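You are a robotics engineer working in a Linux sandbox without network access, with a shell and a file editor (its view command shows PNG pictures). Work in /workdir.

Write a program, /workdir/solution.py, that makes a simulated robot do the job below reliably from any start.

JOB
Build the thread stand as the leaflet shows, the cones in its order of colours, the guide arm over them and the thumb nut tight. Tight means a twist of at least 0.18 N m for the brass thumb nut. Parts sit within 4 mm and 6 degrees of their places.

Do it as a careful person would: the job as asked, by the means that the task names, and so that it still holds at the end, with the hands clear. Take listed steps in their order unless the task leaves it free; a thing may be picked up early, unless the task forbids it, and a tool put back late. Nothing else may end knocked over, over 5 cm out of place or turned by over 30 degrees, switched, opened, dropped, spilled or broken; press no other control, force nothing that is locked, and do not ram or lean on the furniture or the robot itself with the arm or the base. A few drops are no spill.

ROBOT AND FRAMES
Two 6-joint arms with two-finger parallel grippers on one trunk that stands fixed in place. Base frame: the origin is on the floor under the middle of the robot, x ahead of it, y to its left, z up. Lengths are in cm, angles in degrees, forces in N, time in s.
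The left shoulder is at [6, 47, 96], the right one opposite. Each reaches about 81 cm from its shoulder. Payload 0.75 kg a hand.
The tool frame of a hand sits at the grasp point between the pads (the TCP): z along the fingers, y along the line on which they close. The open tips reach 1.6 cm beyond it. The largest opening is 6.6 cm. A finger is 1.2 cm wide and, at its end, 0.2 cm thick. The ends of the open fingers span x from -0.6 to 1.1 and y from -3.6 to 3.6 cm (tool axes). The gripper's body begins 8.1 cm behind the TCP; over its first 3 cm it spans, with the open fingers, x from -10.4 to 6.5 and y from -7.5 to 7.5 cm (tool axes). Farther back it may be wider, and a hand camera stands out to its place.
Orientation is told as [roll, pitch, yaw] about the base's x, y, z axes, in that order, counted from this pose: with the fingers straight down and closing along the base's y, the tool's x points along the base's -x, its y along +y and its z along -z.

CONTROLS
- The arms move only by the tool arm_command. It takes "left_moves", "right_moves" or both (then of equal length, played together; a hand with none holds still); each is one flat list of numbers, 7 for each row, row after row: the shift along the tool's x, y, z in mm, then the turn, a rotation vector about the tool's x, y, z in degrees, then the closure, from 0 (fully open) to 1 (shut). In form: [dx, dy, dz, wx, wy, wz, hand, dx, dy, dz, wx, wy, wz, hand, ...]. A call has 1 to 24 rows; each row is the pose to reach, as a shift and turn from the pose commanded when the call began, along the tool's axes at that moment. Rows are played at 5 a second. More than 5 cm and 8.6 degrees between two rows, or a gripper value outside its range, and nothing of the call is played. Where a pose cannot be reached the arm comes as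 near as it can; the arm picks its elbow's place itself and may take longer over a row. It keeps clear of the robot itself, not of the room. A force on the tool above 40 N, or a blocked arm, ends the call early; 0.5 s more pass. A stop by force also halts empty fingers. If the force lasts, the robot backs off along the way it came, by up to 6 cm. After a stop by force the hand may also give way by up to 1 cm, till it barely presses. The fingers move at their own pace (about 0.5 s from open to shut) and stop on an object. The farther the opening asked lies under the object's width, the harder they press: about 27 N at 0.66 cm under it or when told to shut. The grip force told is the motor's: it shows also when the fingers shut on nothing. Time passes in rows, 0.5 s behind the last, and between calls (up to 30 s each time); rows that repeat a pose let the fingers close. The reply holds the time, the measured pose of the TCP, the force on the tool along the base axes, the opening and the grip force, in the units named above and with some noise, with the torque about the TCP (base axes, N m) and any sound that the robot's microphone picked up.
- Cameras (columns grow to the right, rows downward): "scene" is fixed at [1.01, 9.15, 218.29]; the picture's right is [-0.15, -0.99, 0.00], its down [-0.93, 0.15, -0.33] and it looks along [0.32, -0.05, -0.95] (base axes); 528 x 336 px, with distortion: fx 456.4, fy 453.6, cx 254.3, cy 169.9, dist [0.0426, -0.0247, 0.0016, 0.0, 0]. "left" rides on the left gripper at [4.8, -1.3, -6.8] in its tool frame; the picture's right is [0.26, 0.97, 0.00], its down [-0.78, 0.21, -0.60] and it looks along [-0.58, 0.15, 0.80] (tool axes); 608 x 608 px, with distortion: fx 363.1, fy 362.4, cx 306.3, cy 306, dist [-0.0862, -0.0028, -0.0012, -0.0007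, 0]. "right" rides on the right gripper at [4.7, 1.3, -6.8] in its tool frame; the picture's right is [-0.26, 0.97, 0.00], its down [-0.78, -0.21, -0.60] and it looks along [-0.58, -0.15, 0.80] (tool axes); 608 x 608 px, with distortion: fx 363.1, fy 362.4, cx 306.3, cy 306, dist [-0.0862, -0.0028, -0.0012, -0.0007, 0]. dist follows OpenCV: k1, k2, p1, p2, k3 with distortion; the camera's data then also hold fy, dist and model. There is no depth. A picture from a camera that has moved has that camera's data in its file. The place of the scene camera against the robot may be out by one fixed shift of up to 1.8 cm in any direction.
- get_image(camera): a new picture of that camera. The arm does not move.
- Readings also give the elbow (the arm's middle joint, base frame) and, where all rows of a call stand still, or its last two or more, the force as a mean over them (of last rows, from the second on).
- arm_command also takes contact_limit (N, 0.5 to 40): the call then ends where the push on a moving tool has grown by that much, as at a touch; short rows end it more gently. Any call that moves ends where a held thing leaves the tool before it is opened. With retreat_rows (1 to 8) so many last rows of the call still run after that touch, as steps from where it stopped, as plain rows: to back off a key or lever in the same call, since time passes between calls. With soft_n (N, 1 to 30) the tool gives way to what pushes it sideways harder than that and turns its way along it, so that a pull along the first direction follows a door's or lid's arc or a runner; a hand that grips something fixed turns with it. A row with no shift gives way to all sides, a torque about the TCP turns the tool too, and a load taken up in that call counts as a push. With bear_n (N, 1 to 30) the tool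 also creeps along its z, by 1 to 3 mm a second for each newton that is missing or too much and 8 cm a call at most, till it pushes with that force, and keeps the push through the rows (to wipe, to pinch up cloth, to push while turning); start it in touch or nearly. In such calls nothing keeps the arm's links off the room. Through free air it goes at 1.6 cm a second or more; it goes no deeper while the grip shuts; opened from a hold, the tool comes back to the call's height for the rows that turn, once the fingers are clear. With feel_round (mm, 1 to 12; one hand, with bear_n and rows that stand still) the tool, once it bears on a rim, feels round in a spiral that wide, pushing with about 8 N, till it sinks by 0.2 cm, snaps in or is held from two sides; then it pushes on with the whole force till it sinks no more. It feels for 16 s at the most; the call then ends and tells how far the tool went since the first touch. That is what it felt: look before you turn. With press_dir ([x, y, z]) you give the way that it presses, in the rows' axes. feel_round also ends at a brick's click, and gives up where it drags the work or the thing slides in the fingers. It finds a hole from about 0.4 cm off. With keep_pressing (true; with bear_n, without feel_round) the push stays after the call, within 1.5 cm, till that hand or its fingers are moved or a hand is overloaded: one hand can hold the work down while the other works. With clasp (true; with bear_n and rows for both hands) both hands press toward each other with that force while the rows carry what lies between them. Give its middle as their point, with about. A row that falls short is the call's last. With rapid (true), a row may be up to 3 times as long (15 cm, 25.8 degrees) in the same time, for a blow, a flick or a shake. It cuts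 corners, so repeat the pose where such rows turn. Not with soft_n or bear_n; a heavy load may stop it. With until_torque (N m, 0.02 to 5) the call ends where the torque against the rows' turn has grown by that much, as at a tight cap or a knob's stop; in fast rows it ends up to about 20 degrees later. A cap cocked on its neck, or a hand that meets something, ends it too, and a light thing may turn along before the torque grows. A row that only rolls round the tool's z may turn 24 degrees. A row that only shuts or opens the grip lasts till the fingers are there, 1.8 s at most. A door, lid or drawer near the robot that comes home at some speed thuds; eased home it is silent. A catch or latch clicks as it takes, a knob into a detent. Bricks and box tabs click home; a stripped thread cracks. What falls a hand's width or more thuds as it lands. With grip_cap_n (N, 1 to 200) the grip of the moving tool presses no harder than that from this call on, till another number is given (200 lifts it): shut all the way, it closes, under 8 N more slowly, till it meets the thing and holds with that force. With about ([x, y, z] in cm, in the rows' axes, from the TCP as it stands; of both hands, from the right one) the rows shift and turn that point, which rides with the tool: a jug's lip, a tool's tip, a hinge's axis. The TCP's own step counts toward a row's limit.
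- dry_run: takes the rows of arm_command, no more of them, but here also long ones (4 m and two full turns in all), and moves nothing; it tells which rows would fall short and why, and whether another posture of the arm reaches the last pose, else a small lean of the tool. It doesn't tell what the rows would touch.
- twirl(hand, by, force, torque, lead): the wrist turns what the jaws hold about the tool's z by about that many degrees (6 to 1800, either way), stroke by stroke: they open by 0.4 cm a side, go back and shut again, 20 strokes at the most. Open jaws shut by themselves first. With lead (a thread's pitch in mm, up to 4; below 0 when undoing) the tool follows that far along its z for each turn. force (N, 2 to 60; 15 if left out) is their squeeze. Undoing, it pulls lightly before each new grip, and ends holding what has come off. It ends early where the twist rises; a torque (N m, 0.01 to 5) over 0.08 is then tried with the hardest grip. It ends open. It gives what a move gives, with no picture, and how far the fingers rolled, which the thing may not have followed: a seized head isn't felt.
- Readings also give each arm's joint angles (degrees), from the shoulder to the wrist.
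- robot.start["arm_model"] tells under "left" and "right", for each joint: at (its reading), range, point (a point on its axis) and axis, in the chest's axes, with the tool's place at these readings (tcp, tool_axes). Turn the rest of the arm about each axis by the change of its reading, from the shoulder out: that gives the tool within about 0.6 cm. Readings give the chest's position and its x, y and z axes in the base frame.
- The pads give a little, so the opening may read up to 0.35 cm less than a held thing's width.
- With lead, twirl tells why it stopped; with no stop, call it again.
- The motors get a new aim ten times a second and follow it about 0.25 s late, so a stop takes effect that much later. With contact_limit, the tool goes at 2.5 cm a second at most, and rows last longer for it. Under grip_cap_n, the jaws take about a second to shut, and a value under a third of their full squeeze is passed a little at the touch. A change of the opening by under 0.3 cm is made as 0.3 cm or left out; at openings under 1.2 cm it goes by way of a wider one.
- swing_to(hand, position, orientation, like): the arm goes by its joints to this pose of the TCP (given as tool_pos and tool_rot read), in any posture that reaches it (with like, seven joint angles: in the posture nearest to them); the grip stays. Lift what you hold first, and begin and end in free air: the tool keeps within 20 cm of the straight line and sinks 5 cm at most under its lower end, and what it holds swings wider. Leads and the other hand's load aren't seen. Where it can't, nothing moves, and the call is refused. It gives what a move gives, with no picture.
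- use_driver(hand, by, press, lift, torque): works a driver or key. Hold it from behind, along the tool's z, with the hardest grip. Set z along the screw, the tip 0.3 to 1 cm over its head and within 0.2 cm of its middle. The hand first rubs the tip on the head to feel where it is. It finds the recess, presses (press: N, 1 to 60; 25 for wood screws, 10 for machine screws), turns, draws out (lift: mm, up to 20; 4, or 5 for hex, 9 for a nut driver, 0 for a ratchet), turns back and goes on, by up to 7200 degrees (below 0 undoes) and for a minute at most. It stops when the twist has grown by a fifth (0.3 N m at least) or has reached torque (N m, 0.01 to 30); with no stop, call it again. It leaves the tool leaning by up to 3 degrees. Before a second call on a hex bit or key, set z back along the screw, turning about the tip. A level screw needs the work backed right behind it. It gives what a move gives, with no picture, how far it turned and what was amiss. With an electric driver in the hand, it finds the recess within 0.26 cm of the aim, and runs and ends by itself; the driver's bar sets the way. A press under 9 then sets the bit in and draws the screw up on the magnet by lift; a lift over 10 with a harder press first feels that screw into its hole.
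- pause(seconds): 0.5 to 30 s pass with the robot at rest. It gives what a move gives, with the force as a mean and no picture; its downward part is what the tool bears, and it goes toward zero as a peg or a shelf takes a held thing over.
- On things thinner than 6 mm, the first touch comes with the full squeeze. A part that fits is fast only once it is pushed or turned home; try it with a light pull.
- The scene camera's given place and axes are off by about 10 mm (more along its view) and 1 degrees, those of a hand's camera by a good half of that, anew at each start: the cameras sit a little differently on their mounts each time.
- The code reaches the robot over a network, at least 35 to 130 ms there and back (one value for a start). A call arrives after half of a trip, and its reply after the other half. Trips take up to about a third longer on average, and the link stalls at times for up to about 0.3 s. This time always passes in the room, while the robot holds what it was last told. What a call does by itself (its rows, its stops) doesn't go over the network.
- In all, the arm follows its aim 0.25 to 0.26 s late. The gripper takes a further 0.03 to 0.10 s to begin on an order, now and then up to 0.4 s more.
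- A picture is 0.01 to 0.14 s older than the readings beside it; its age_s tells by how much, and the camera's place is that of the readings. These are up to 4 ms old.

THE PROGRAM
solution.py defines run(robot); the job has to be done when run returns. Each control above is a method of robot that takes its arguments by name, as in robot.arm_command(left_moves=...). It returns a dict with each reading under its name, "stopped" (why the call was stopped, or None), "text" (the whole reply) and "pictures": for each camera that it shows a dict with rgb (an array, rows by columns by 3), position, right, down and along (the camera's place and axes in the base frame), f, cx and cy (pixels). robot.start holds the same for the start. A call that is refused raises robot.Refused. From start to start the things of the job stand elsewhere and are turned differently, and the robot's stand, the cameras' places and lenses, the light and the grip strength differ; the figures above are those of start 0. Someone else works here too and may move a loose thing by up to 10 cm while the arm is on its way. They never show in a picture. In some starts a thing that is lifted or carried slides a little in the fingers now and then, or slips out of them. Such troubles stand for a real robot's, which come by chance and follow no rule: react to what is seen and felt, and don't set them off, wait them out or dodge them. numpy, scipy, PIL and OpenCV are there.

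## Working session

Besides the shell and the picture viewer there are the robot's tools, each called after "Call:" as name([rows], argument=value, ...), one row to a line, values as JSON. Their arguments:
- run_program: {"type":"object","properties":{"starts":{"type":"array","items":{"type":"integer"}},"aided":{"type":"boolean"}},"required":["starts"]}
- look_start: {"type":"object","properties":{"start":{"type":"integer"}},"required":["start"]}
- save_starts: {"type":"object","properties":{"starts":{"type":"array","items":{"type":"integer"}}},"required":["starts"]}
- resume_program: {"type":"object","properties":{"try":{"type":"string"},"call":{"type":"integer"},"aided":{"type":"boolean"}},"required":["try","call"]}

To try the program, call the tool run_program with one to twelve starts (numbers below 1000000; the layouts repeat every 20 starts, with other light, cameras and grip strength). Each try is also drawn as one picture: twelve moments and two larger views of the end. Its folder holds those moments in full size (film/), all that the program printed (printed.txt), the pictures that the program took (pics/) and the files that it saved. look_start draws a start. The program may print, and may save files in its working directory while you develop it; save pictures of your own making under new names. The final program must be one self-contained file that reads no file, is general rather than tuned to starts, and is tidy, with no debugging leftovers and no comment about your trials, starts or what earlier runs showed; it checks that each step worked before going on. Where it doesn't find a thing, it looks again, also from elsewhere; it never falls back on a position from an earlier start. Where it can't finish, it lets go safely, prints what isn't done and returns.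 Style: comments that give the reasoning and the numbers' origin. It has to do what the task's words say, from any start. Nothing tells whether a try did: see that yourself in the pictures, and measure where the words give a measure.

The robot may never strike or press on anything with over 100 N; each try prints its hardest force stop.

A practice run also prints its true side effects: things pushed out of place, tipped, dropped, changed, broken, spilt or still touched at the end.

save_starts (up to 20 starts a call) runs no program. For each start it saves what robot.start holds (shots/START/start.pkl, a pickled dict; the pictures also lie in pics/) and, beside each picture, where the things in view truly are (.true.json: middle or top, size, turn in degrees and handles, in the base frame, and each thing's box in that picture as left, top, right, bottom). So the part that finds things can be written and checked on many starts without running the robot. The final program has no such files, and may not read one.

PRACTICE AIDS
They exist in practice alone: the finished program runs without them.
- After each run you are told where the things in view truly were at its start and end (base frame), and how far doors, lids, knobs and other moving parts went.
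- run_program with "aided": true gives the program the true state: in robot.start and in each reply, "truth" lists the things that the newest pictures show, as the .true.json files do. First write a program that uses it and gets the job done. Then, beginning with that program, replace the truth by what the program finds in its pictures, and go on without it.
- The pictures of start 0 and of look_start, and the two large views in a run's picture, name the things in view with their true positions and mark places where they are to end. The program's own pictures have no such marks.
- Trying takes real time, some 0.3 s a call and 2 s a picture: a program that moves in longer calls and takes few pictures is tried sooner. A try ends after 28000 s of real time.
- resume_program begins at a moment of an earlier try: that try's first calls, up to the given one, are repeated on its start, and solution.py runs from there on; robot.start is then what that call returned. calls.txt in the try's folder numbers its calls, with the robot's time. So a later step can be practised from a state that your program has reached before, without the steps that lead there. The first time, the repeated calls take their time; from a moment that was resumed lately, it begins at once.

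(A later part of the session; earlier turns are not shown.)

```bash
cd /workdir/runs; awk '/^DROP #144/{p=1} p' 039_start200/dbg.txt | grep -v "swing\| open \|^    o[0-9]* [lr] $" | cut -c1-170 | uniq -w 30 | head -120
```

```text
DROP #144 dish4 [58.64 11.82 13.25]
SOUND ['heard: thud']
PRINT #146 the dish slipped out of the left hand
LOSE dish4 [58.66 11.64 12.34]
    o62 l -dish4 0.36/0.79/19/4.5
    o65 r -dish4 0.32/0.99/17/2.9
MOVED dish4 [60.33 10.12  0.  ] [58.83  9.71  2.58]
  REVIEW o67 dish4 unsure 1 seen True [58.79  9.75  1.73] att 137 178 sup 0.75 con 0.98 None
  REVIEW o68 dish4 unsure 0 seen True [58.79  9.77  1.73] att 137 178 sup 0.74 con 0.97 None
STANDUP #164 dish4 [58.79  9.77  1.73] att 137 177 cpu 122
TAKE #164 dish4 [58.82  9.74  2.6 ] left tilt 49.0 heading 337 grip [0.  0.  0.3] cost 4.6 cpu 133
TROUBLE in travel 165 Trouble no clear way for the left arm
PRINT #165 no clear way for the left arm
STANDUP #165 dish4 [58.79  9.77  1.73] att 137 177 cpu 141
TAKE #165 dish4 [58.82  9.74  2.6 ] left tilt 49.0 heading 337 grip [0.  0.  0.3] cost 4.6 cpu 149
   #171 line l z4.8 miss [ 0.08  0.05 -0.05] [-0.04 -0.06  0.3 ] t331 F[-4.0, 3.0, 4.0] M[0.11, -0.05, 0.17] w6.59 g0
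    o70 l -dish4 0.48/0.13/3/1.6
TROUBLE in take 172 Trouble the dish isn't where it was
PRINT #172 the dish isn't where it was
   #173 line l z7.4 miss [-0.02 -0.27  0.07] [ 0.02 -0.16 -0.23] t333 F[6.0, -5.7, -6.4] M[-0.14, 0.02, -0.18] w6.59 g0
   #174 line l z9.8 miss [ 0.24 -0.15  0.24] [-0.43 -0.24  0.22] t335 F[3.6, -3.1, -4.9] M[-0.12, -0.01, -0.14] w6.59 g0
   #175 line l z12.1 miss [ 0.03 -0.06 -0.24] [ 0.27  0.25 -0.11] t336 F[3.0, -2.6, -4.1] M[-0.08, -0.05, -0.14] w6.59 g0
   #176 line l z14.8 miss [ 0.17 -0.04  0.1 ] [-0.2  -0.11  0.23] t338 F[0.8, -0.6, -4.7] M[-0.09, -0.1, -0.13] w6.59 g0
STANDUP #178 dish4 [58.71  9.9   1.78] att 136 178 cpu 153
TAKE #178 dish4 [58.73  9.88  2.65] left tilt 49.0 heading 336 grip [0.  0.  0.3] cost 4.5 cpu 163
   #183 line l z4.8 miss [ 0.02 -0.01  0.08] [-0.06 -0.25 -0.08] t358 F[-4.7, 3.4, 4.3] M[0.02, -0.03, 0.05] w6.59 g0
    o73 l -dish4 0.50/0.28/3/1.1
TROUBLE in take 184 Trouble the dish isn't where it was
PRINT #184 the dish isn't where it was
   #185 line l z7.2 miss [ 0.03 -0.14  0.09] [ 0.22 -0.03 -0.16] t360 F[5.4, -5.0, -6.9] M[-0.12, 0.0, -0.15] w6.59 g0
   #186 line l z9.6 miss [ 0.22 -0.19  0.11] [-0.36 -0.14  0.15] t362 F[3.3, -2.9, -5.0] M[-0.09, -0.03, -0.16] w6.59 g0
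   #187 line l z12.0 miss [ 0.09 -0.02 -0.1 ] [ 0.01 -0.05  0.11] t363 F[1.4, -0.8, -4.9] M[-0.14, -0.07, -0.11] w6.59 g0
   #188 line l z14.6 miss [ 0.13 -0.09 -0.08] [ 0.05 -0.    0.01] t364 F[-0.1, 0.1, -5.7] M[-0.12, -0.04, -0.11] w6.59 g0
STANDUP #190 dish4 [58.71  9.89  1.77] att 140 179 cpu 166
TAKE #190 dish4 [58.73  9.88  2.64] left tilt 49.0 heading 340 grip [0.  0.  0.3] cost 4.1 cpu 175
TROUBLE in travel 192 Trouble no clear way for the left arm
PRINT #192 no clear way for the left arm
STANDUP #192 dish4 [58.71  9.89  1.77] att 140 179 cpu 191
TAKE #192 dish4 [58.73  9.88  2.64] left tilt 49.0 heading 340 grip [0.  0.  0.3] cost 4.1 cpu 200
TROUBLE in travel 192 Trouble no clear way for the left arm
PRINT #192 no clear way for the left arm
STANDUP #192 dish4 [58.71  9.89  1.77] att 140 179 cpu 215
TAKE #192 dish4 [58.73  9.88  2.64] left tilt 49.0 heading 340 grip [0.  0.  0.3] cost 4.1 cpu 224
TROUBLE in travel 192 Trouble no clear way for the left arm
PRINT #192 no clear way for the left arm
STANDUP #192 dish4 [58.71  9.89  1.77] att 140 179 cpu 241
TAKE #192 dish4 [58.73  9.88  2.64] left tilt 49.0 heading 340 grip [0.  0.  0.3] cost 4.1 cpu 251
TROUBLE in travel 192 Trouble no clear way for the left arm
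PRINT #192 no clear way for the left arm
STANDUP #192 dish4 [58.71  9.89  1.77] att 140 179 cpu 266
TAKE #192 dish4 [58.73  9.88  2.64] left tilt 49.0 heading 340 grip [0.  0.  0.3] cost 4.1 cpu 274
TROUBLE in travel 192 Trouble no clear way for the left arm
PRINT #192 no clear way for the left arm
STANDUP #192 dish4 [58.71  9.89  1.77] att 140 179 cpu 290
TAKE #192 dish4 [58.73  9.88  2.64] left tilt 49.0 heading 340 grip [0.  0.  0.3] cost 4.1 cpu 299
TROUBLE in travel 192 Trouble no clear way for the left arm
PRINT #192 no clear way for the left arm
STANDUP #192 dish4 [58.71  9.89  1.77] att 140 179 cpu 318
TAKE #192 dish4 [58.73  9.88  2.64] left tilt 49.0 heading 340 grip [0.  0.  0.3] cost 4.1 cpu 329
TROUBLE in travel 192 Trouble no clear way for the left arm
PRINT #192 no clear way for the left arm
STANDUP #192 dish4 [58.71  9.89  1.77] att 140 179 cpu 348
TAKE #192 dish4 [58.73  9.88  2.64] left tilt 49.0 heading 340 grip [0.  0.  0.3] cost 4.1 cpu 357
TROUBLE in travel 192 Trouble no clear way for the left arm
PRINT #192 no clear way for the left arm
STANDUP #192 dish4 [58.71  9.89  1.77] att 140 179 cpu 374
TAKE #192 dish4 [58.73  9.88  2.64] left tilt 49.0 heading 340 grip [0.  0.  0.3] cost 4.1 cpu 386
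TROUBLE in travel 192 Trouble no clear way for the left arm
PRINT #192 no clear way for the left arm
STANDUP #192 dish4 [58.71  9.89  1.77] att 140 179 cpu 404
TAKE #192 dish4 [58.73  9.88  2.64] left tilt 49.0 heading 340 grip [0.  0.  0.3] cost 4.1 cpu 413
TROUBLE in travel 192 Trouble no clear way for the left arm
PRINT #192 no clear way for the left arm
STANDUP #192 dish4 [58.71  9.89  1.77] att 140 179 cpu 431
TAKE #192 dish4 [58.73  9.88  2.64] left tilt 49.0 heading 340 grip [0.  0.  0.3] cost 4.1 cpu 440
TROUBLE in travel 192 Trouble no clear way for the left arm
PRINT #192 no clear way for the left arm
STANDUP #192 dish4 [58.71  9.89  1.77] att 140 179 cpu 458
TAKE #192 dish4 [58.73  9.88  2.64] left tilt 49.0 heading 340 grip [0.  0.  0.3] cost 4.1 cpu 467
TROUBLE in travel 192 Trouble no clear way for the left arm
PRINT #192 no clear way for the left arm
STANDUP #192 dish4 [58.71  9.89  1.77] att 140 179 cpu 484
TAKE #192 dish4 [58.73  9.88  2.64] left tilt 49.0 heading 340 grip [0.  0.  0.3] cost 4.1 cpu 495
TROUBLE in travel 192 Trouble no clear way for the left arm
PRINT #192 no clear way for the left arm
STANDUP #192 dish4 [58.71  9.89  1.77] att 140 179 cpu 512
TAKE #192 dish4 [58.73  9.88  2.64] left tilt 49.0 heading 340 grip [0.  0.  0.3] cost 4.1 cpu 524
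TROUBLE in travel 192 Trouble no clear way for the left arm
PRINT #192 no clear way for the left arm
STANDUP #192 dish4 [58.71  9.89  1.77] att 140 179 cpu 545
TAKE #192 dish4 [58.73  9.88  2.64] left tilt 49.0 heading 340 grip [0.  0.  0.3] cost 4.1 cpu 556
   #198 line l z4.8 miss [ 0.01 -0.08  0.07] [-0.24 -0.18 -0.02] t425 F[-5.9, 4.3, 5.0] M[0.1, -0.05, 0.2] w6.59 g0
   #200 line l z3.3 miss [-0.02  0.13 -0.02] [0.18 0.24 0.04] t427 F[-3.7, 3.4, 3.2] M[0.12, -0.08, 0.14] w6.59 g0
    o77 l -dish4 0.49/0.26/3/1.8
TROUBLE in take 201 Trouble the dish isn't where it was
PRINT #201 the dish isn't where it was
   #202 line l z5.8 miss [0.14 0.01 0.13] [ 0.18 -0.02  0.27] t430 F[5.1, -5.6, -5.9] M[0.01, 0.01, -0.08] w6.59 g0
   #203 line l z8.2 miss [0.04 0.02 0.04] [0.21 0.07 0.04] t431 F[6.5, -5.6, -6.5] M[-0.1, 0.0, -0.18] w6.59 g0
   #204 line l z10.6 miss [ 0.01  0.   -0.08] [0.02 0.08 0.03] t432 F[5.2, -5.8, -5.5] M[-0.13, -0.05, -0.18] w6.59 g0
   #205 line l z13.2 miss [ 0.02 -0.02 -0.05] [-0.07  0.15  0.12] t434 F[1.2, -0.6, -3.8] M[-0.17, -0.05, -0.17] w6.59 g0
STANDUP #208 dish4 [58.76  9.88  1.78] att 145 179 cpu 565
TAKE #208 dish4 [58.77  9.87  2.65] left tilt 49.0 heading 345 grip [0.  0.  0.3] cost 4.0 cpu 575
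   #215 line l z4.8 miss [-0.01 -0.08 -0.02] [-0.07  0.17 -0.01] t467 F[-6.0, 4.6, 3.9] M[0.11, -0.06, 0.16] w6.59 g0
   #217 line l z3.3 miss [ 0.16 -0.07  0.06] [-0.01 -0.21  0.04] t470 F[-5.5, 4.2, 4.3] M[0.11, -0.04, 0.19] w6.59 g0
   #218 line l z3.3 miss [0.07 0.   0.08] [-0.17  0.22 -0.  ] t470 F[-4.9, 5.4, 4.3] M[-0.12, 0.15, -0.13] w6.59 g0
TROUBLE in take 219 Trouble the dish isn't where it was
PRINT #219 the dish isn't where it was
   #220 line l z5.7 miss [ 0.18 -0.01  0.07] [ 0.09 -0.17  0.32] t473 F[5.5, -5.4, -5.4] M[-0.07, 0.0, -0.15] w6.59 g0
   #221 line l z8.1 miss [ 0.14 -0.02  0.09] [ 0.12 -0.15  0.13] t474 F[5.1, -4.3, -5.1] M[-0.12, -0.01, -0.18] w6.59 g0
   #222 line l z10.5 miss [-0.11  0.16 -0.25] [0.26 0.42 0.35] t476 F[1.0, -0.1, -4.7] M[-0.15, -0.01, -0.12] w6.59 g0
   #223 line l z13.3 miss [-0.01  0.06 -0.1 ] [0.29 0.26 0.11] t477 F[0.3, -0.2, -5.3] M[-0.1, -0.03, -0.19] w6.59 g0
STANDUP #225 dish4 [58.72  9.9   1.78] att 150 179 cpu 591
TAKE #225 dish4 [58.73  9.89  2.65] left tilt 49.0 heading 350 grip [0.  0.  0.3] cost 4.2 cpu 599
   #231 line l z4.8 miss [-0.03  0.02 -0.  ] [ 0.51 -0.23 -0.42] t499 F[-6.6, 4.6, 3.6] M[0.11, -0.04, 0.17] w6.59 g0
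   #233 line l z3.3 miss [-0.01  0.09 -0.07] [ 0.32 -0.19 -0.03] t501 F[-6.2, 5.0, 4.1] M[0.12, -0.03, 0.18] w6.59 g0
TROUBLE in take 234 Trouble the dish isn't where it was
PRINT #234 the dish isn't where it was
   #235 line l z5.9 miss [ 0.08 -0.04  0.07] [-0.07 -0.15  0.04] t503 F[6.4, -6.1, -5.8] M[-0.14, -0.03, -0.19] w6.59 g0
   #236 line l z8.3 miss [ 0.07 -0.01 -0.  ] [0.21 0.1  0.07] t505 F[7.6, -6.1, -6.0] M[-0.11, 0.0, -0.16] w6.59 g0
   #237 line l z10.8 miss [-0.01  0.06 -0.08] [ 0.26 -0.02  0.06] t506 F[-0.4, 0.1, -4.5] M[-0.11, -0.02, -0.19] w6.59 g0
```

```bash
cd /workdir/runs; cat ../dev/mont.py | head -20; cat > ../dev/om.py <<'EOF'
import sys,cv2,numpy as np
cols,scale=int(sys.argv[1]),float(sys.argv[2]); ims=[]
for a in sys.argv[3:]:
    run,ns=a.split(':'); run=run.replace('/','_start')
    for n in ns.split(','):
        im=cv2.imread('/workdir/runs/%s/o%03d.jpg'%(run,int(n))); im=cv2.resize(im,None,fx=scale,fy=scale,interpolation=cv2.INTER_AREA if scale<1 else cv2.INTER_CUBIC)
        cv2.putText(im,run[-3:]+':'+n,(5,18),0,.6,(0,255,255),2); ims.append(im)
while len(ims)%cols: ims.append(ims[0]*0)
cv2.imwrite('/workdir/v/a.png',np.vstack([np.hstack(ims[i:i+cols]) for i in range(0,len(ims),cols)]))
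EOF
python ../dev/om.py 3 0.8 039/200:67,68,70,73,77,80; awk '/^DROP #304/{p=1} p' 039_start200/dbg.txt | grep -v "swing\| open \|^    o[0-9]* [lr] $\| line " | cut -c1-170 | uniq -w 30 | head -50
```

```text
import sys, numpy as np
from PIL import Image
def mont(files,out,cols,scale=1.0,crop=None):
    ims=[Image.open(f).convert('RGB') if isinstance(f,str) else Image.fromarray(f) for f in files]
    if crop: ims=[i.crop(crop) for i in ims]
    ims=[i.resize((int(i.width*scale),int(i.height*scale)),Image.LANCZOS) for i in ims]
    w=max(i.width for i in ims);h=max(i.height for i in ims)
    rows=(len(ims)+cols-1)//cols
    M=Image.new('RGB',(w*cols,h*rows))
    for k,i in enumerate(ims): M.paste(i,((k%cols)*w,(k//cols)*h))
    M.save(out)
DROP #304 dish10 [53.04 17.32 10.63]
SOUND ['heard: thud']
PRINT #306 the dish slipped out of the left hand
LOSE dish10 [53.02 17.2   9.89]
  REVIEW o106 dish10 unsure 2 seen True [53.03 17.28  0.87] att 113 0 sup 0.65 con 0.26 None
MOVED dish10 [53.04 17.29  0.  ] [52.99 17.32  0.2 ]
  REVIEW o107 dish10 unsure 1 seen True [52.98 17.33  1.06] att 152 1 sup 0.72 con 0.87 None
TAKE #339 dish3 [42.12 20.43  0.02] left tilt 10 heading -36 grip [0.   0.   1.35] cost 0.1 cpu 690
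  REVIEW o120 dish10 unsure 0 seen True [53.05 17.29  0.85] att 140 0 sup 0.67 con 0.44 None
   held #350 o122l+0.65/2/1.1 o123l+0.62/5/0.4 [0.34 0.   0.83] pitch 10.0 roll 0.0 sd [0.03 0.02 0.04]
PUT #350 [54.57  9.25  3.18] heading -38 cost 1.5
   held #355 o124l+0.60/2/0.7 o125r+0.63/1/0.9 [0.34 0.   0.84] pitch 10.1 roll 0.0 sd [0.03 0.02 0.03]
  LINEUP #355 [-0.  0.  0.]
   held #359 o126l+0.61/2/0.7 o127r+0.61/1/0.6 [0.33 0.   0.85] pitch 10.2 roll 0.0 sd [0.03 0.02 0.03]
   held #362 o128l+0.62/2/1.1 o129r+0.57/1/0.4 [0.33 0.   0.84] pitch 10.5 roll 0.1 sd [0.03 0.02 0.04]
   offset [-0.04 -0.06  9.03] lean 0.4 yaw 0.0 entry 9.50 height 2.20
   held #365 o130l+0.66/2/1.6 o131r+0.64/1/0.5 [ 0.34 -0.    0.83] pitch 11.2 roll 0.2 sd [0.03 0.02 0.04]
   offset [-0.05 -0.06  2.27] lean 0.3 yaw 0.0 entry 9.50 height 2.20
   offset [-0.05  0.    2.29] lean 0.9 yaw -0.0 entry 9.50 height 2.20
TAKE #369 dish10 [53.05 17.26 -0.01] left tilt 28 heading -32 grip [0.   0.   1.35] cost 0.5 cpu 708
   held #381 o136l+0.70/3/0.6 o137l+0.65/5/0.4 [0.33 0.   0.99] pitch 27.8 roll 0.0 sd [0.03 0.02 0.04]
PUT #381 [54.58 -0.23  3.19] heading -44 cost 1.8
   held #386 o138l+0.66/2/0.6 o139r+0.66/1/0.8 [0.33 0.   1.01] pitch 27.9 roll -0.0 sd [0.03 0.02 0.04]
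  LINEUP #386 [-0.  0.  0.]
   held #391 o140l+0.67/2/0.7 o141r+0.63/1/0.4 [0.33 0.   1.01] pitch 27.9 roll -0.0 sd [0.03 0.02 0.04]
   held #394 o142l+0.63/2/1.1 o143r+0.59/1/0.8 [0.33 0.   1.01] pitch 27.8 roll -0.1 sd [0.03 0.02 0.04]
   offset [ 0.06 -0.03  8.65] lean 0.3 yaw 0.0 entry 9.50 height 2.20
   held #397 o144l+0.71/2/1.4 o145r+0.63/1/1.2 [ 0.32 -0.    1.01] pitch 27.1 roll -0.1 sd [0.03 0.02 0.04]
   offset [-0.06 -0.02  2.25] lean 1.0 yaw -0.0 entry 9.50 height 2.20
   offset [-0.03  0.    2.29] lean 0.7 yaw -0.0 entry 9.50 height 2.20
TAKE #401 dish4 [45.51  7.55  1.07] right tilt 28 heading 54 grip [0.   0.   1.35] cost 0.4 cpu 723
    o149 r -dish4 0.50/0.32/2/0.8
TROUBLE in take 407 Trouble the dish isn't where it was
PRINT #407 the dish isn't where it was
TAKE #411 dish4 [45.51  7.55  1.07] right tilt 28 heading 54 grip [0.   0.   1.35] cost 0.4 cpu 727
    o152 r -dish4 0.50/0.39/2/0.9
TROUBLE in take 416 Trouble the dish isn't where it was
PRINT #416 the dish isn't where it was
TAKE #419 dish4 [45.51  7.54  1.07] right tilt 28 heading 54 grip [0.   0.   1.35] cost 0.4 cpu 732
    o156 r -dish4 0.49/0.23/2/0.6
TROUBLE in take 427 Trouble the dish isn't where it was
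PRINT #427 the dish isn't where it was
TAKE #431 dish4 [45.52  7.53  1.06] right tilt 28 heading 54 grip [0.   0.   1.35] cost 0.4 cpu 737
    o159 r -dish4 0.50/0.35/2/0.5
TROUBLE in take 436 Trouble the dish isn't where it was
PRINT #436 the dish isn't where it was
TAKE #439 dish4 [45.53  7.53  1.07] right tilt 28 heading 54 grip [0.   0.   1.35] cost 0.4 cpu 740
    o162 r -dish4 0.49/0.33/2/0.4
TROUBLE in take 444 Trouble the dish isn't where it was
PRINT #444 the dish isn't where it was
```

View /workdir/v/a.png

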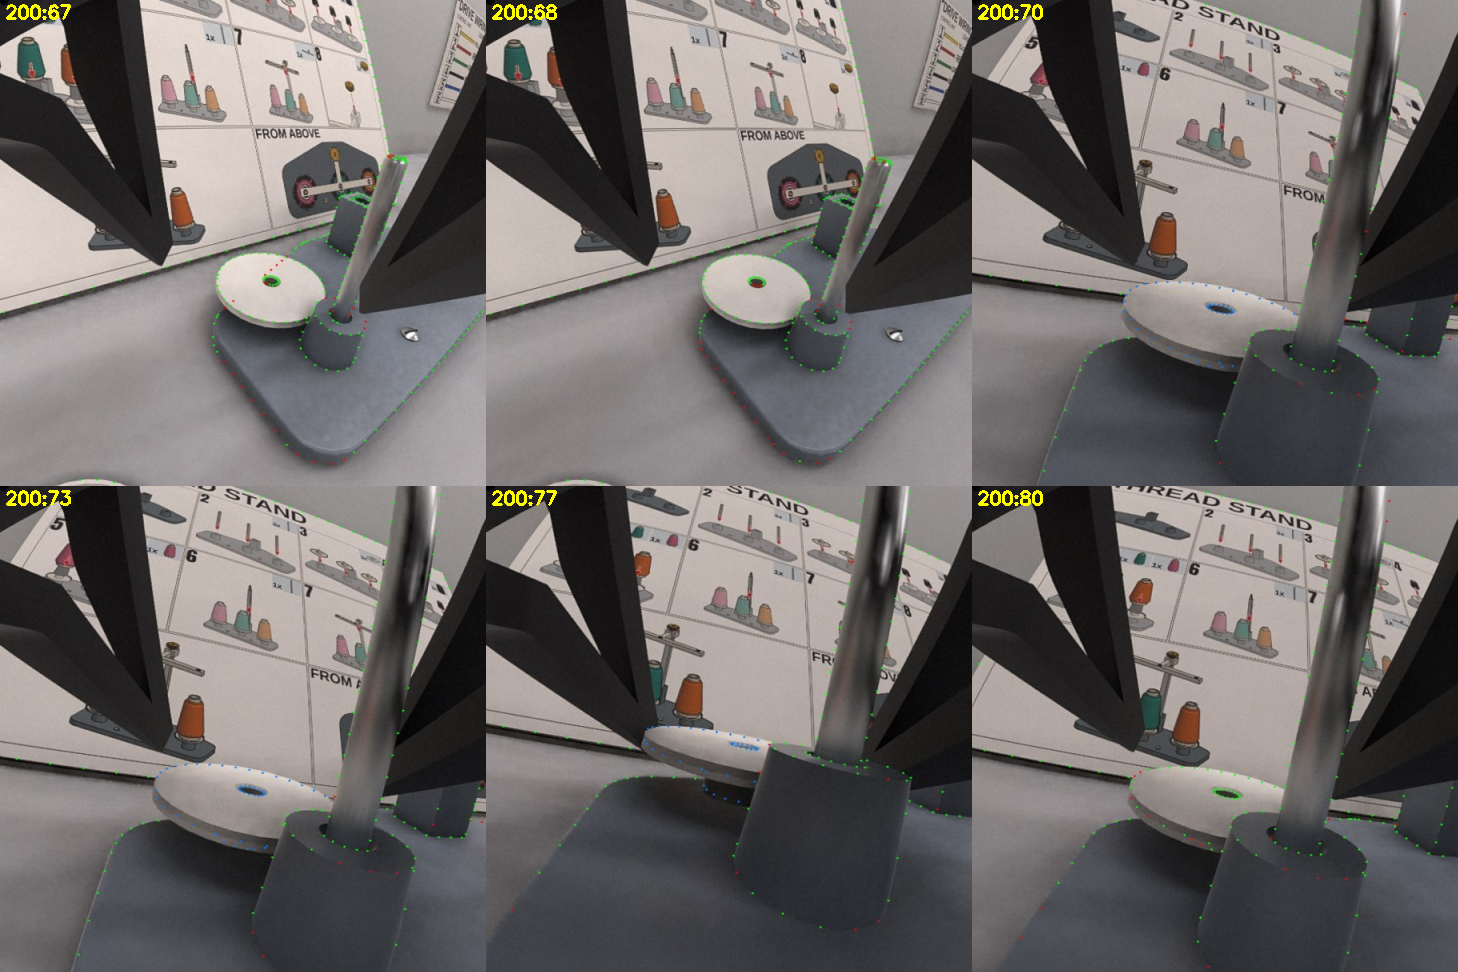

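```bash
cd /workdir/runs; awk '/^DROP #208/{p=1} p' 039_start203/dbg.txt | grep -v "swing\| open \|^    o[0-9]* [lr] $\| line \|held\|LINEUP\|offset" | cut -c1-170 | uniq -w 30 | head -30; awk '/^DROP #301/{p=1} p' 039_start205/dbg.txt | grep -v "swing\| open \|^    o[0-9]* [lr] $\| line \|held\|LINEUP\|offset" | cut -c1-170 | uniq -w 30 | head -40
```

```text
DROP #208 dish3 [39.73  8.45  9.59]
PRINT #210 the dish slipped out of the right hand
LOSE dish3 [39.63  8.28  8.61]
  REVIEW o86 dish3 unsure 2 seen True [39.69  8.39  0.87] att -159 0 sup 0.62 con 0.20 TRUE [39.9  8.2  0.8] tilt 0 yaw 161.0
  REVIEW o87 dish3 unsure 2 seen True [39.67  8.41  0.88] att -157 0 sup 0.62 con 0.19 TRUE [39.9  8.2  0.8] tilt 0 yaw 161.0
  REVIEW o100 dish5 unsure 1 seen True [65.4  18.75  0.87] att 111 1 sup 0.67 con 0.12 TRUE [65.6 18.5  0.8] tilt 0 yaw -80.0
  REVIEW o101 dish5 unsure 1 seen True [65.39 18.76  0.88] att 114 1 sup 0.66 con 0.10 TRUE [65.6 18.5  0.8] tilt 0 yaw -80.0
TAKE #274 dish4 [43.41 20.95  0.01] left tilt 10 heading -35 grip [0.   0.   1.35] cost 0.1 cpu 176
  REVIEW o114 dish3 unsure 2 seen True [39.67  8.42  0.88] att -178 0 sup 0.65 con 0.13 TRUE [39.9  8.2  0.8] tilt 0 yaw 161.0
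  REVIEW o115 dish3 unsure 2 seen True [39.67  8.42  0.88] att -179 0 sup 0.63 con 0.20 TRUE [39.9  8.2  0.8] tilt 0 yaw 161.0
  REVIEW o116 dish3 unsure 2 seen True [39.67  8.43  0.88] att 178 0 sup 0.54 con 0.09 TRUE [39.9  8.2  0.8] tilt 0 yaw 161.0
  REVIEW o117 dish3 unsure 2 seen True [39.67  8.44  0.88] att 174 0 sup 0.66 con 0.19 TRUE [39.9  8.2  0.8] tilt 0 yaw 161.0
PUT #285 [54.26  9.77  3.2 ] heading -38 cost 1.0
  REVIEW o118 dish3 unsure 2 seen False [39.67  8.44  0.88] att 175 0 sup 0.00 con 0.00 TRUE [39.9  8.2  0.8] tilt 0 yaw 161.0
  REVIEW o120 dish3 unsure 2 seen False [39.67  8.44  0.88] att 175 0 sup 0.00 con 0.00 TRUE [39.9  8.2  0.8] tilt 0 yaw 161.0
  REVIEW o122 dish3 unsure 2 seen False [39.67  8.44  0.88] att 175 0 sup 0.00 con 0.00 TRUE [39.9  8.2  0.8] tilt 0 yaw 161.0
  REVIEW o124 dish3 unsure 2 seen False [39.67  8.44  0.88] att 175 0 sup 0.00 con 0.00 TRUE [39.9  8.2  0.8] tilt 0 yaw 161.0
  REVIEW o124 dish5 unsure 0 seen True [65.38 18.81  0.85] att 139 0 sup 0.63 con 0.34 TRUE [65.6 18.5  0.8] tilt 0 yaw -80.0
  REVIEW o126 dish3 unsure 2 seen False [39.67  8.44  0.88] att 176 0 sup 0.00 con 0.00 TRUE [39.9  8.2  0.8] tilt 0 yaw 161.0
  REVIEW o128 dish3 unsure 2 seen True [39.67  8.44  0.88] att 177 0 sup 0.61 con 0.17 TRUE [39.9  8.2  0.8] tilt 0 yaw 161.0
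  REVIEW o129 dish3 unsure 2 seen True [39.67  8.44  0.88] att 177 0 sup 0.61 con 0.08 TRUE [39.9  8.2  0.8] tilt 0 yaw 161.0
TAKE #336 dish5 [65.38 18.81 -0.02] left tilt 28 heading -25 grip [0.   0.   1.35] cost 0.4 cpu 216
  REVIEW o143 dish3 unsure 2 seen False [39.67  8.45  0.88] att 174 0 sup 0.00 con 0.00 TRUE [39.9  8.2  0.8] tilt 0 yaw 161.0
  REVIEW o144 dish3 unsure 2 seen False [39.67  8.45  0.88] att 174 0 sup 0.00 con 0.00 TRUE [39.9  8.2  0.8] tilt 0 yaw 161.0
  REVIEW o145 dish3 unsure 2 seen False [39.67  8.45  0.88] att 173 0 sup 0.00 con 0.00 TRUE [39.9  8.2  0.8] tilt 0 yaw 161.0
PUT #350 [54.32  0.29  3.18] heading -44 cost 1.6
  REVIEW o146 dish3 unsure 2 seen False [39.67  8.45  0.88] att 173 0 sup 0.00 con 0.00 TRUE [39.9  8.2  0.8] tilt 0 yaw 161.0
  REVIEW o148 dish3 unsure 2 seen False [39.67  8.45  0.89] att 176 0 sup 0.00 con 0.00 TRUE [39.9  8.2  0.8] tilt 0 yaw 161.0
  REVIEW o150 dish3 unsure 2 seen False [39.67  8.45  0.89] att 177 0 sup 0.00 con 0.00 TRUE [39.9  8.2  0.8] tilt 0 yaw 161.0
  REVIEW o152 dish3 unsure 2 seen False [39.67  8.45  0.89] att 178 0 sup 0.00 con 0.00 TRUE [39.9  8.2  0.8] tilt 0 yaw 161.0
DROP #301 slee7 [37.01  1.68 15.88]
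SOUND ['heard: thud']
PRINT #303 the sleeve slipped out of the right hand
LOSE slee7 [37.12  1.57 14.33]
  REVIEW o127 slee7 unsure 2 seen True [35.36  1.39  1.59] att 131 0 sup 0.79 con 0.99 TRUE [36.   1.3  1.6] tilt 0 yaw 116.0
MOVED slee7 [35.37  1.39 -0.  ] [35.39  1.4  -0.06]
  REVIEW o128 slee7 unsure 2 seen False [35.39  1.41  1.53] att 90 0 sup 0.79 con 1.00 TRUE [36.   1.3  1.6] tilt 0 yaw 116.0
    o134 l -thum9 0.47/0.38/0/0.1
TAKE #337 slee8 [35.45  1.38 -0.01] left tilt 0 heading -57 grip [0.  0.  2.1] cost 1.6 cpu 206
MOVED slee7 [35.41  1.4  -0.05] [35.39  1.39 -0.04]
  REVIEW o141 slee7 unsure 2 seen False [35.37  1.4   1.55] att 157 1 sup 0.79 con 1.00 TRUE [36.   1.3  1.6] tilt 0 yaw 116.0
  REVIEW o142 slee7 unsure 2 seen False [35.37  1.4   1.55] att 157 1 sup 0.00 con 0.00 TRUE [36.   1.3  1.6] tilt 0 yaw 116.0
TROUBLE in take 343 Trouble the sleeve isn't where it was
PRINT #343 the sleeve isn't where it was
  REVIEW o145 slee7 unsure 2 seen False [35.37  1.4   1.55] att 157 1 sup 0.00 con 0.00 TRUE [36.   1.3  1.6] tilt 0 yaw 116.0
MOVED slee7 [35.39  1.39 -0.04] [36.66  1.31  1.74]
  REVIEW o146 slee7 unsure 1 seen True [35.11  1.41  1.49] att 177 100 sup 0.58 con 0.76 TRUE [36.   1.3  1.6] tilt 0 yaw 116.0
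    o147 l -slee7 0.33/0.44/2/0.6
MOVED slee7 [36.69  1.32  1.76] [36.28 -1.85  1.93]
TAKE #379 slee8 [35.37  1.41 -0.01] left tilt 0 heading -45 grip [0.  0.  2.1] cost 0.4 cpu 238
MOVED slee7 [36.2  -1.82  1.74] [36.3  -1.84  1.5 ]
  REVIEW o159 slee7 unsure 1 seen True [37.56 -0.88  1.35] att 38 95 sup 0.64 con 0.46 TRUE [38.1 -0.9  1.5] tilt 95 yaw 129.0
  REVIEW o160 slee7 unsure 0 seen True [37.52 -0.85  1.46] att 38 96 sup 0.64 con 0.48 TRUE [38.1 -0.9  1.5] tilt 95 yaw 129.0
PUT #390 [43.85  5.12  4.8 ] heading -48 cost 0.1
    o163 l -slee7 0.23/0.12/2/0.3
    o165 l -slee7 0.23/0.10/2/0.3
    o167 l -slee7 0.22/0.09/2/0.6
    o169 l -slee7 0.16/0.02/2/0.3
    o171 l -slee7 0.23/0.12/2/0.4
    o173 r -slee7 0.13/0.11/1/0.8
    o175 r -slee7 0.08/0.07/1/0.4
    o176 l -slee7 0.38/0.29/1/0.6
    o177 l -slee7 0.16/0.20/1/0.5
    o180 l -slee7 0.38/0.31/1/0.4
    o182 l -slee7 0.34/0.17/1/0.6
    o183 r -slee7 0.16/0.18/1/0.1
    o186 r -slee7 0.16/0.14/1/0.1
TAKE #446 slee6 [34.8   9.11 -0.03] left tilt 0 heading -53 grip [0.  0.  2.1] cost 0.0 cpu 290
MOVED slee7 [36.27 -1.82  1.61] [37.03 -0.68  0.39]
  REVIEW o189 slee7 unsure 1 seen True [37.89 -1.21  1.63] att -31 37 sup 0.61 con 0.68 TRUE [38.7 -1.7  1.5] tilt 95 yaw 129.0
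```

```bash
cd /workdir/runs; for a in "202 482" "206 671" "207 613"; do set -- $a; echo == $1; awk "/^DROP #$2/{p=1} p" 039_start$1/dbg.txt | grep -v "swing\| open \|^    o[0-9]* [lr] $\| line \|held\|LINEUP\|offset" | cut -c1-170 | uniq -w 30 | head -14; done
```

```text
== 202
DROP #482 guid13 [ 50.95 -10.22  22.96]
PRINT #484 the guide arm slipped out of the right hand
LOSE guid13 [53.51 -8.71 23.19]
  REVIEW o214 guid13 unsure 2 seen False [50.93 -9.66  0.9 ] att 20 0 sup 0.16 con 0.02 TRUE [52.5 -8.3  5. ] tilt 90 yaw 28.0
    o214 r -guid13 0.16/0.02/32/1.2
  REVIEW o215 guid13 unsure 2 seen False [50.93 -9.66  0.9 ] att 20 0 sup 0.19 con 0.00 TRUE [52.5 -8.3  5. ] tilt 90 yaw 28.0
  REVIEW o216 guid13 unsure 2 seen False [50.93 -9.66  0.9 ] att 20 0 sup 0.24 con 0.00 TRUE [52.5 -8.3  5. ] tilt 90 yaw 28.0
  REVIEW o217 guid13 unsure 2 seen False [50.93 -9.66  0.9 ] att 20 0 sup 0.18 con -0.02 TRUE [52.5 -8.3  5. ] tilt 90 yaw 28.0
    o217 l -guid13 0.18/-0.02/25/2.2
    o219 l -guid13 0.20/-0.00/17/2.4
    o224 r -guid13 0.25/-0.01/13/2.1
  REVIEW o225 guid13 unsure 2 seen False [50.93 -9.66  0.9 ] att 20 0 sup 0.22 con -0.02 TRUE [52.5 -8.3  5. ] tilt 90 yaw 28.0
    o225 r -guid13 0.22/-0.02/17/2.2
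    o226 r -guid13 0.31/0.14/11/0.5
== 206
DROP #671 thum12 [ 54.46 -17.67  13.3 ]
SOUND ['heard: thud']
PRINT #673 the thumb nut slipped out of the right hand
LOSE thum12 [ 54.53 -17.55  12.66]
TROUBLE in install 1680 Trouble too many tries have failed
PRINT #1680 giving up: too many tries have failed
PRINT #1686 not done: thumb nut: 0 of 1 in place; the thumb nut isn't tight
END calls 1686 pics 752 cpu 1252 rss 230
== 207
DROP #613 thum11 [ 42.35 -15.57  27.34]
SOUND ['heard: thud']
SOUND ['heard: thud, thud, thud']
PRINT #615 the thumb nut slipped out of the right hand
LOSE thum11 [ 42.42 -15.67  26.89]
MOVED thum11 [ 42.42 -15.67   0.  ] [ 38.95 -53.43   2.33]
MOVED thum11 [ 38.95 -53.43   2.33] [ 39.25 -54.8    2.61]
  REVIEW o262 thum11 unsure 1 seen True [ 39.71 -54.77   3.13] att 3 36 sup 0.54 con 0.50 None
  REVIEW o263 thum11 unsure 1 seen False [ 39.7  -54.77   3.12] att 3 36 sup 0.06 con 0.00 None
    o263 r -thum11 0.06/0.00/4/1.1
    o273 r -thum11 0.20/0.21/2/1.6
    o274 r -thum11 0.26/0.31/2/1.6
    o275 r -thum11 0.06/0.07/3/1.2
    o281 l -thum11 0.12/-0.01/2/0.4
```

```bash
cd /workdir/runs; grep -n "^PRINT #673" -A14 039_start206/dbg.txt | grep "    o" | head -5;  python ../dev/om.py 3 0.8 039/200:149 039/203:86,114 039/205:160,189 039/202:214,215 039/207:262 039/206:$(grep "^PRINT #673" -A14 039_start206/dbg.txt | grep "    o" | head -1 | tr -dc '0-9')
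```

```text
803-    o271 r 
806-    o272 l 
809-    o273 r 
811-    o274 l 
```

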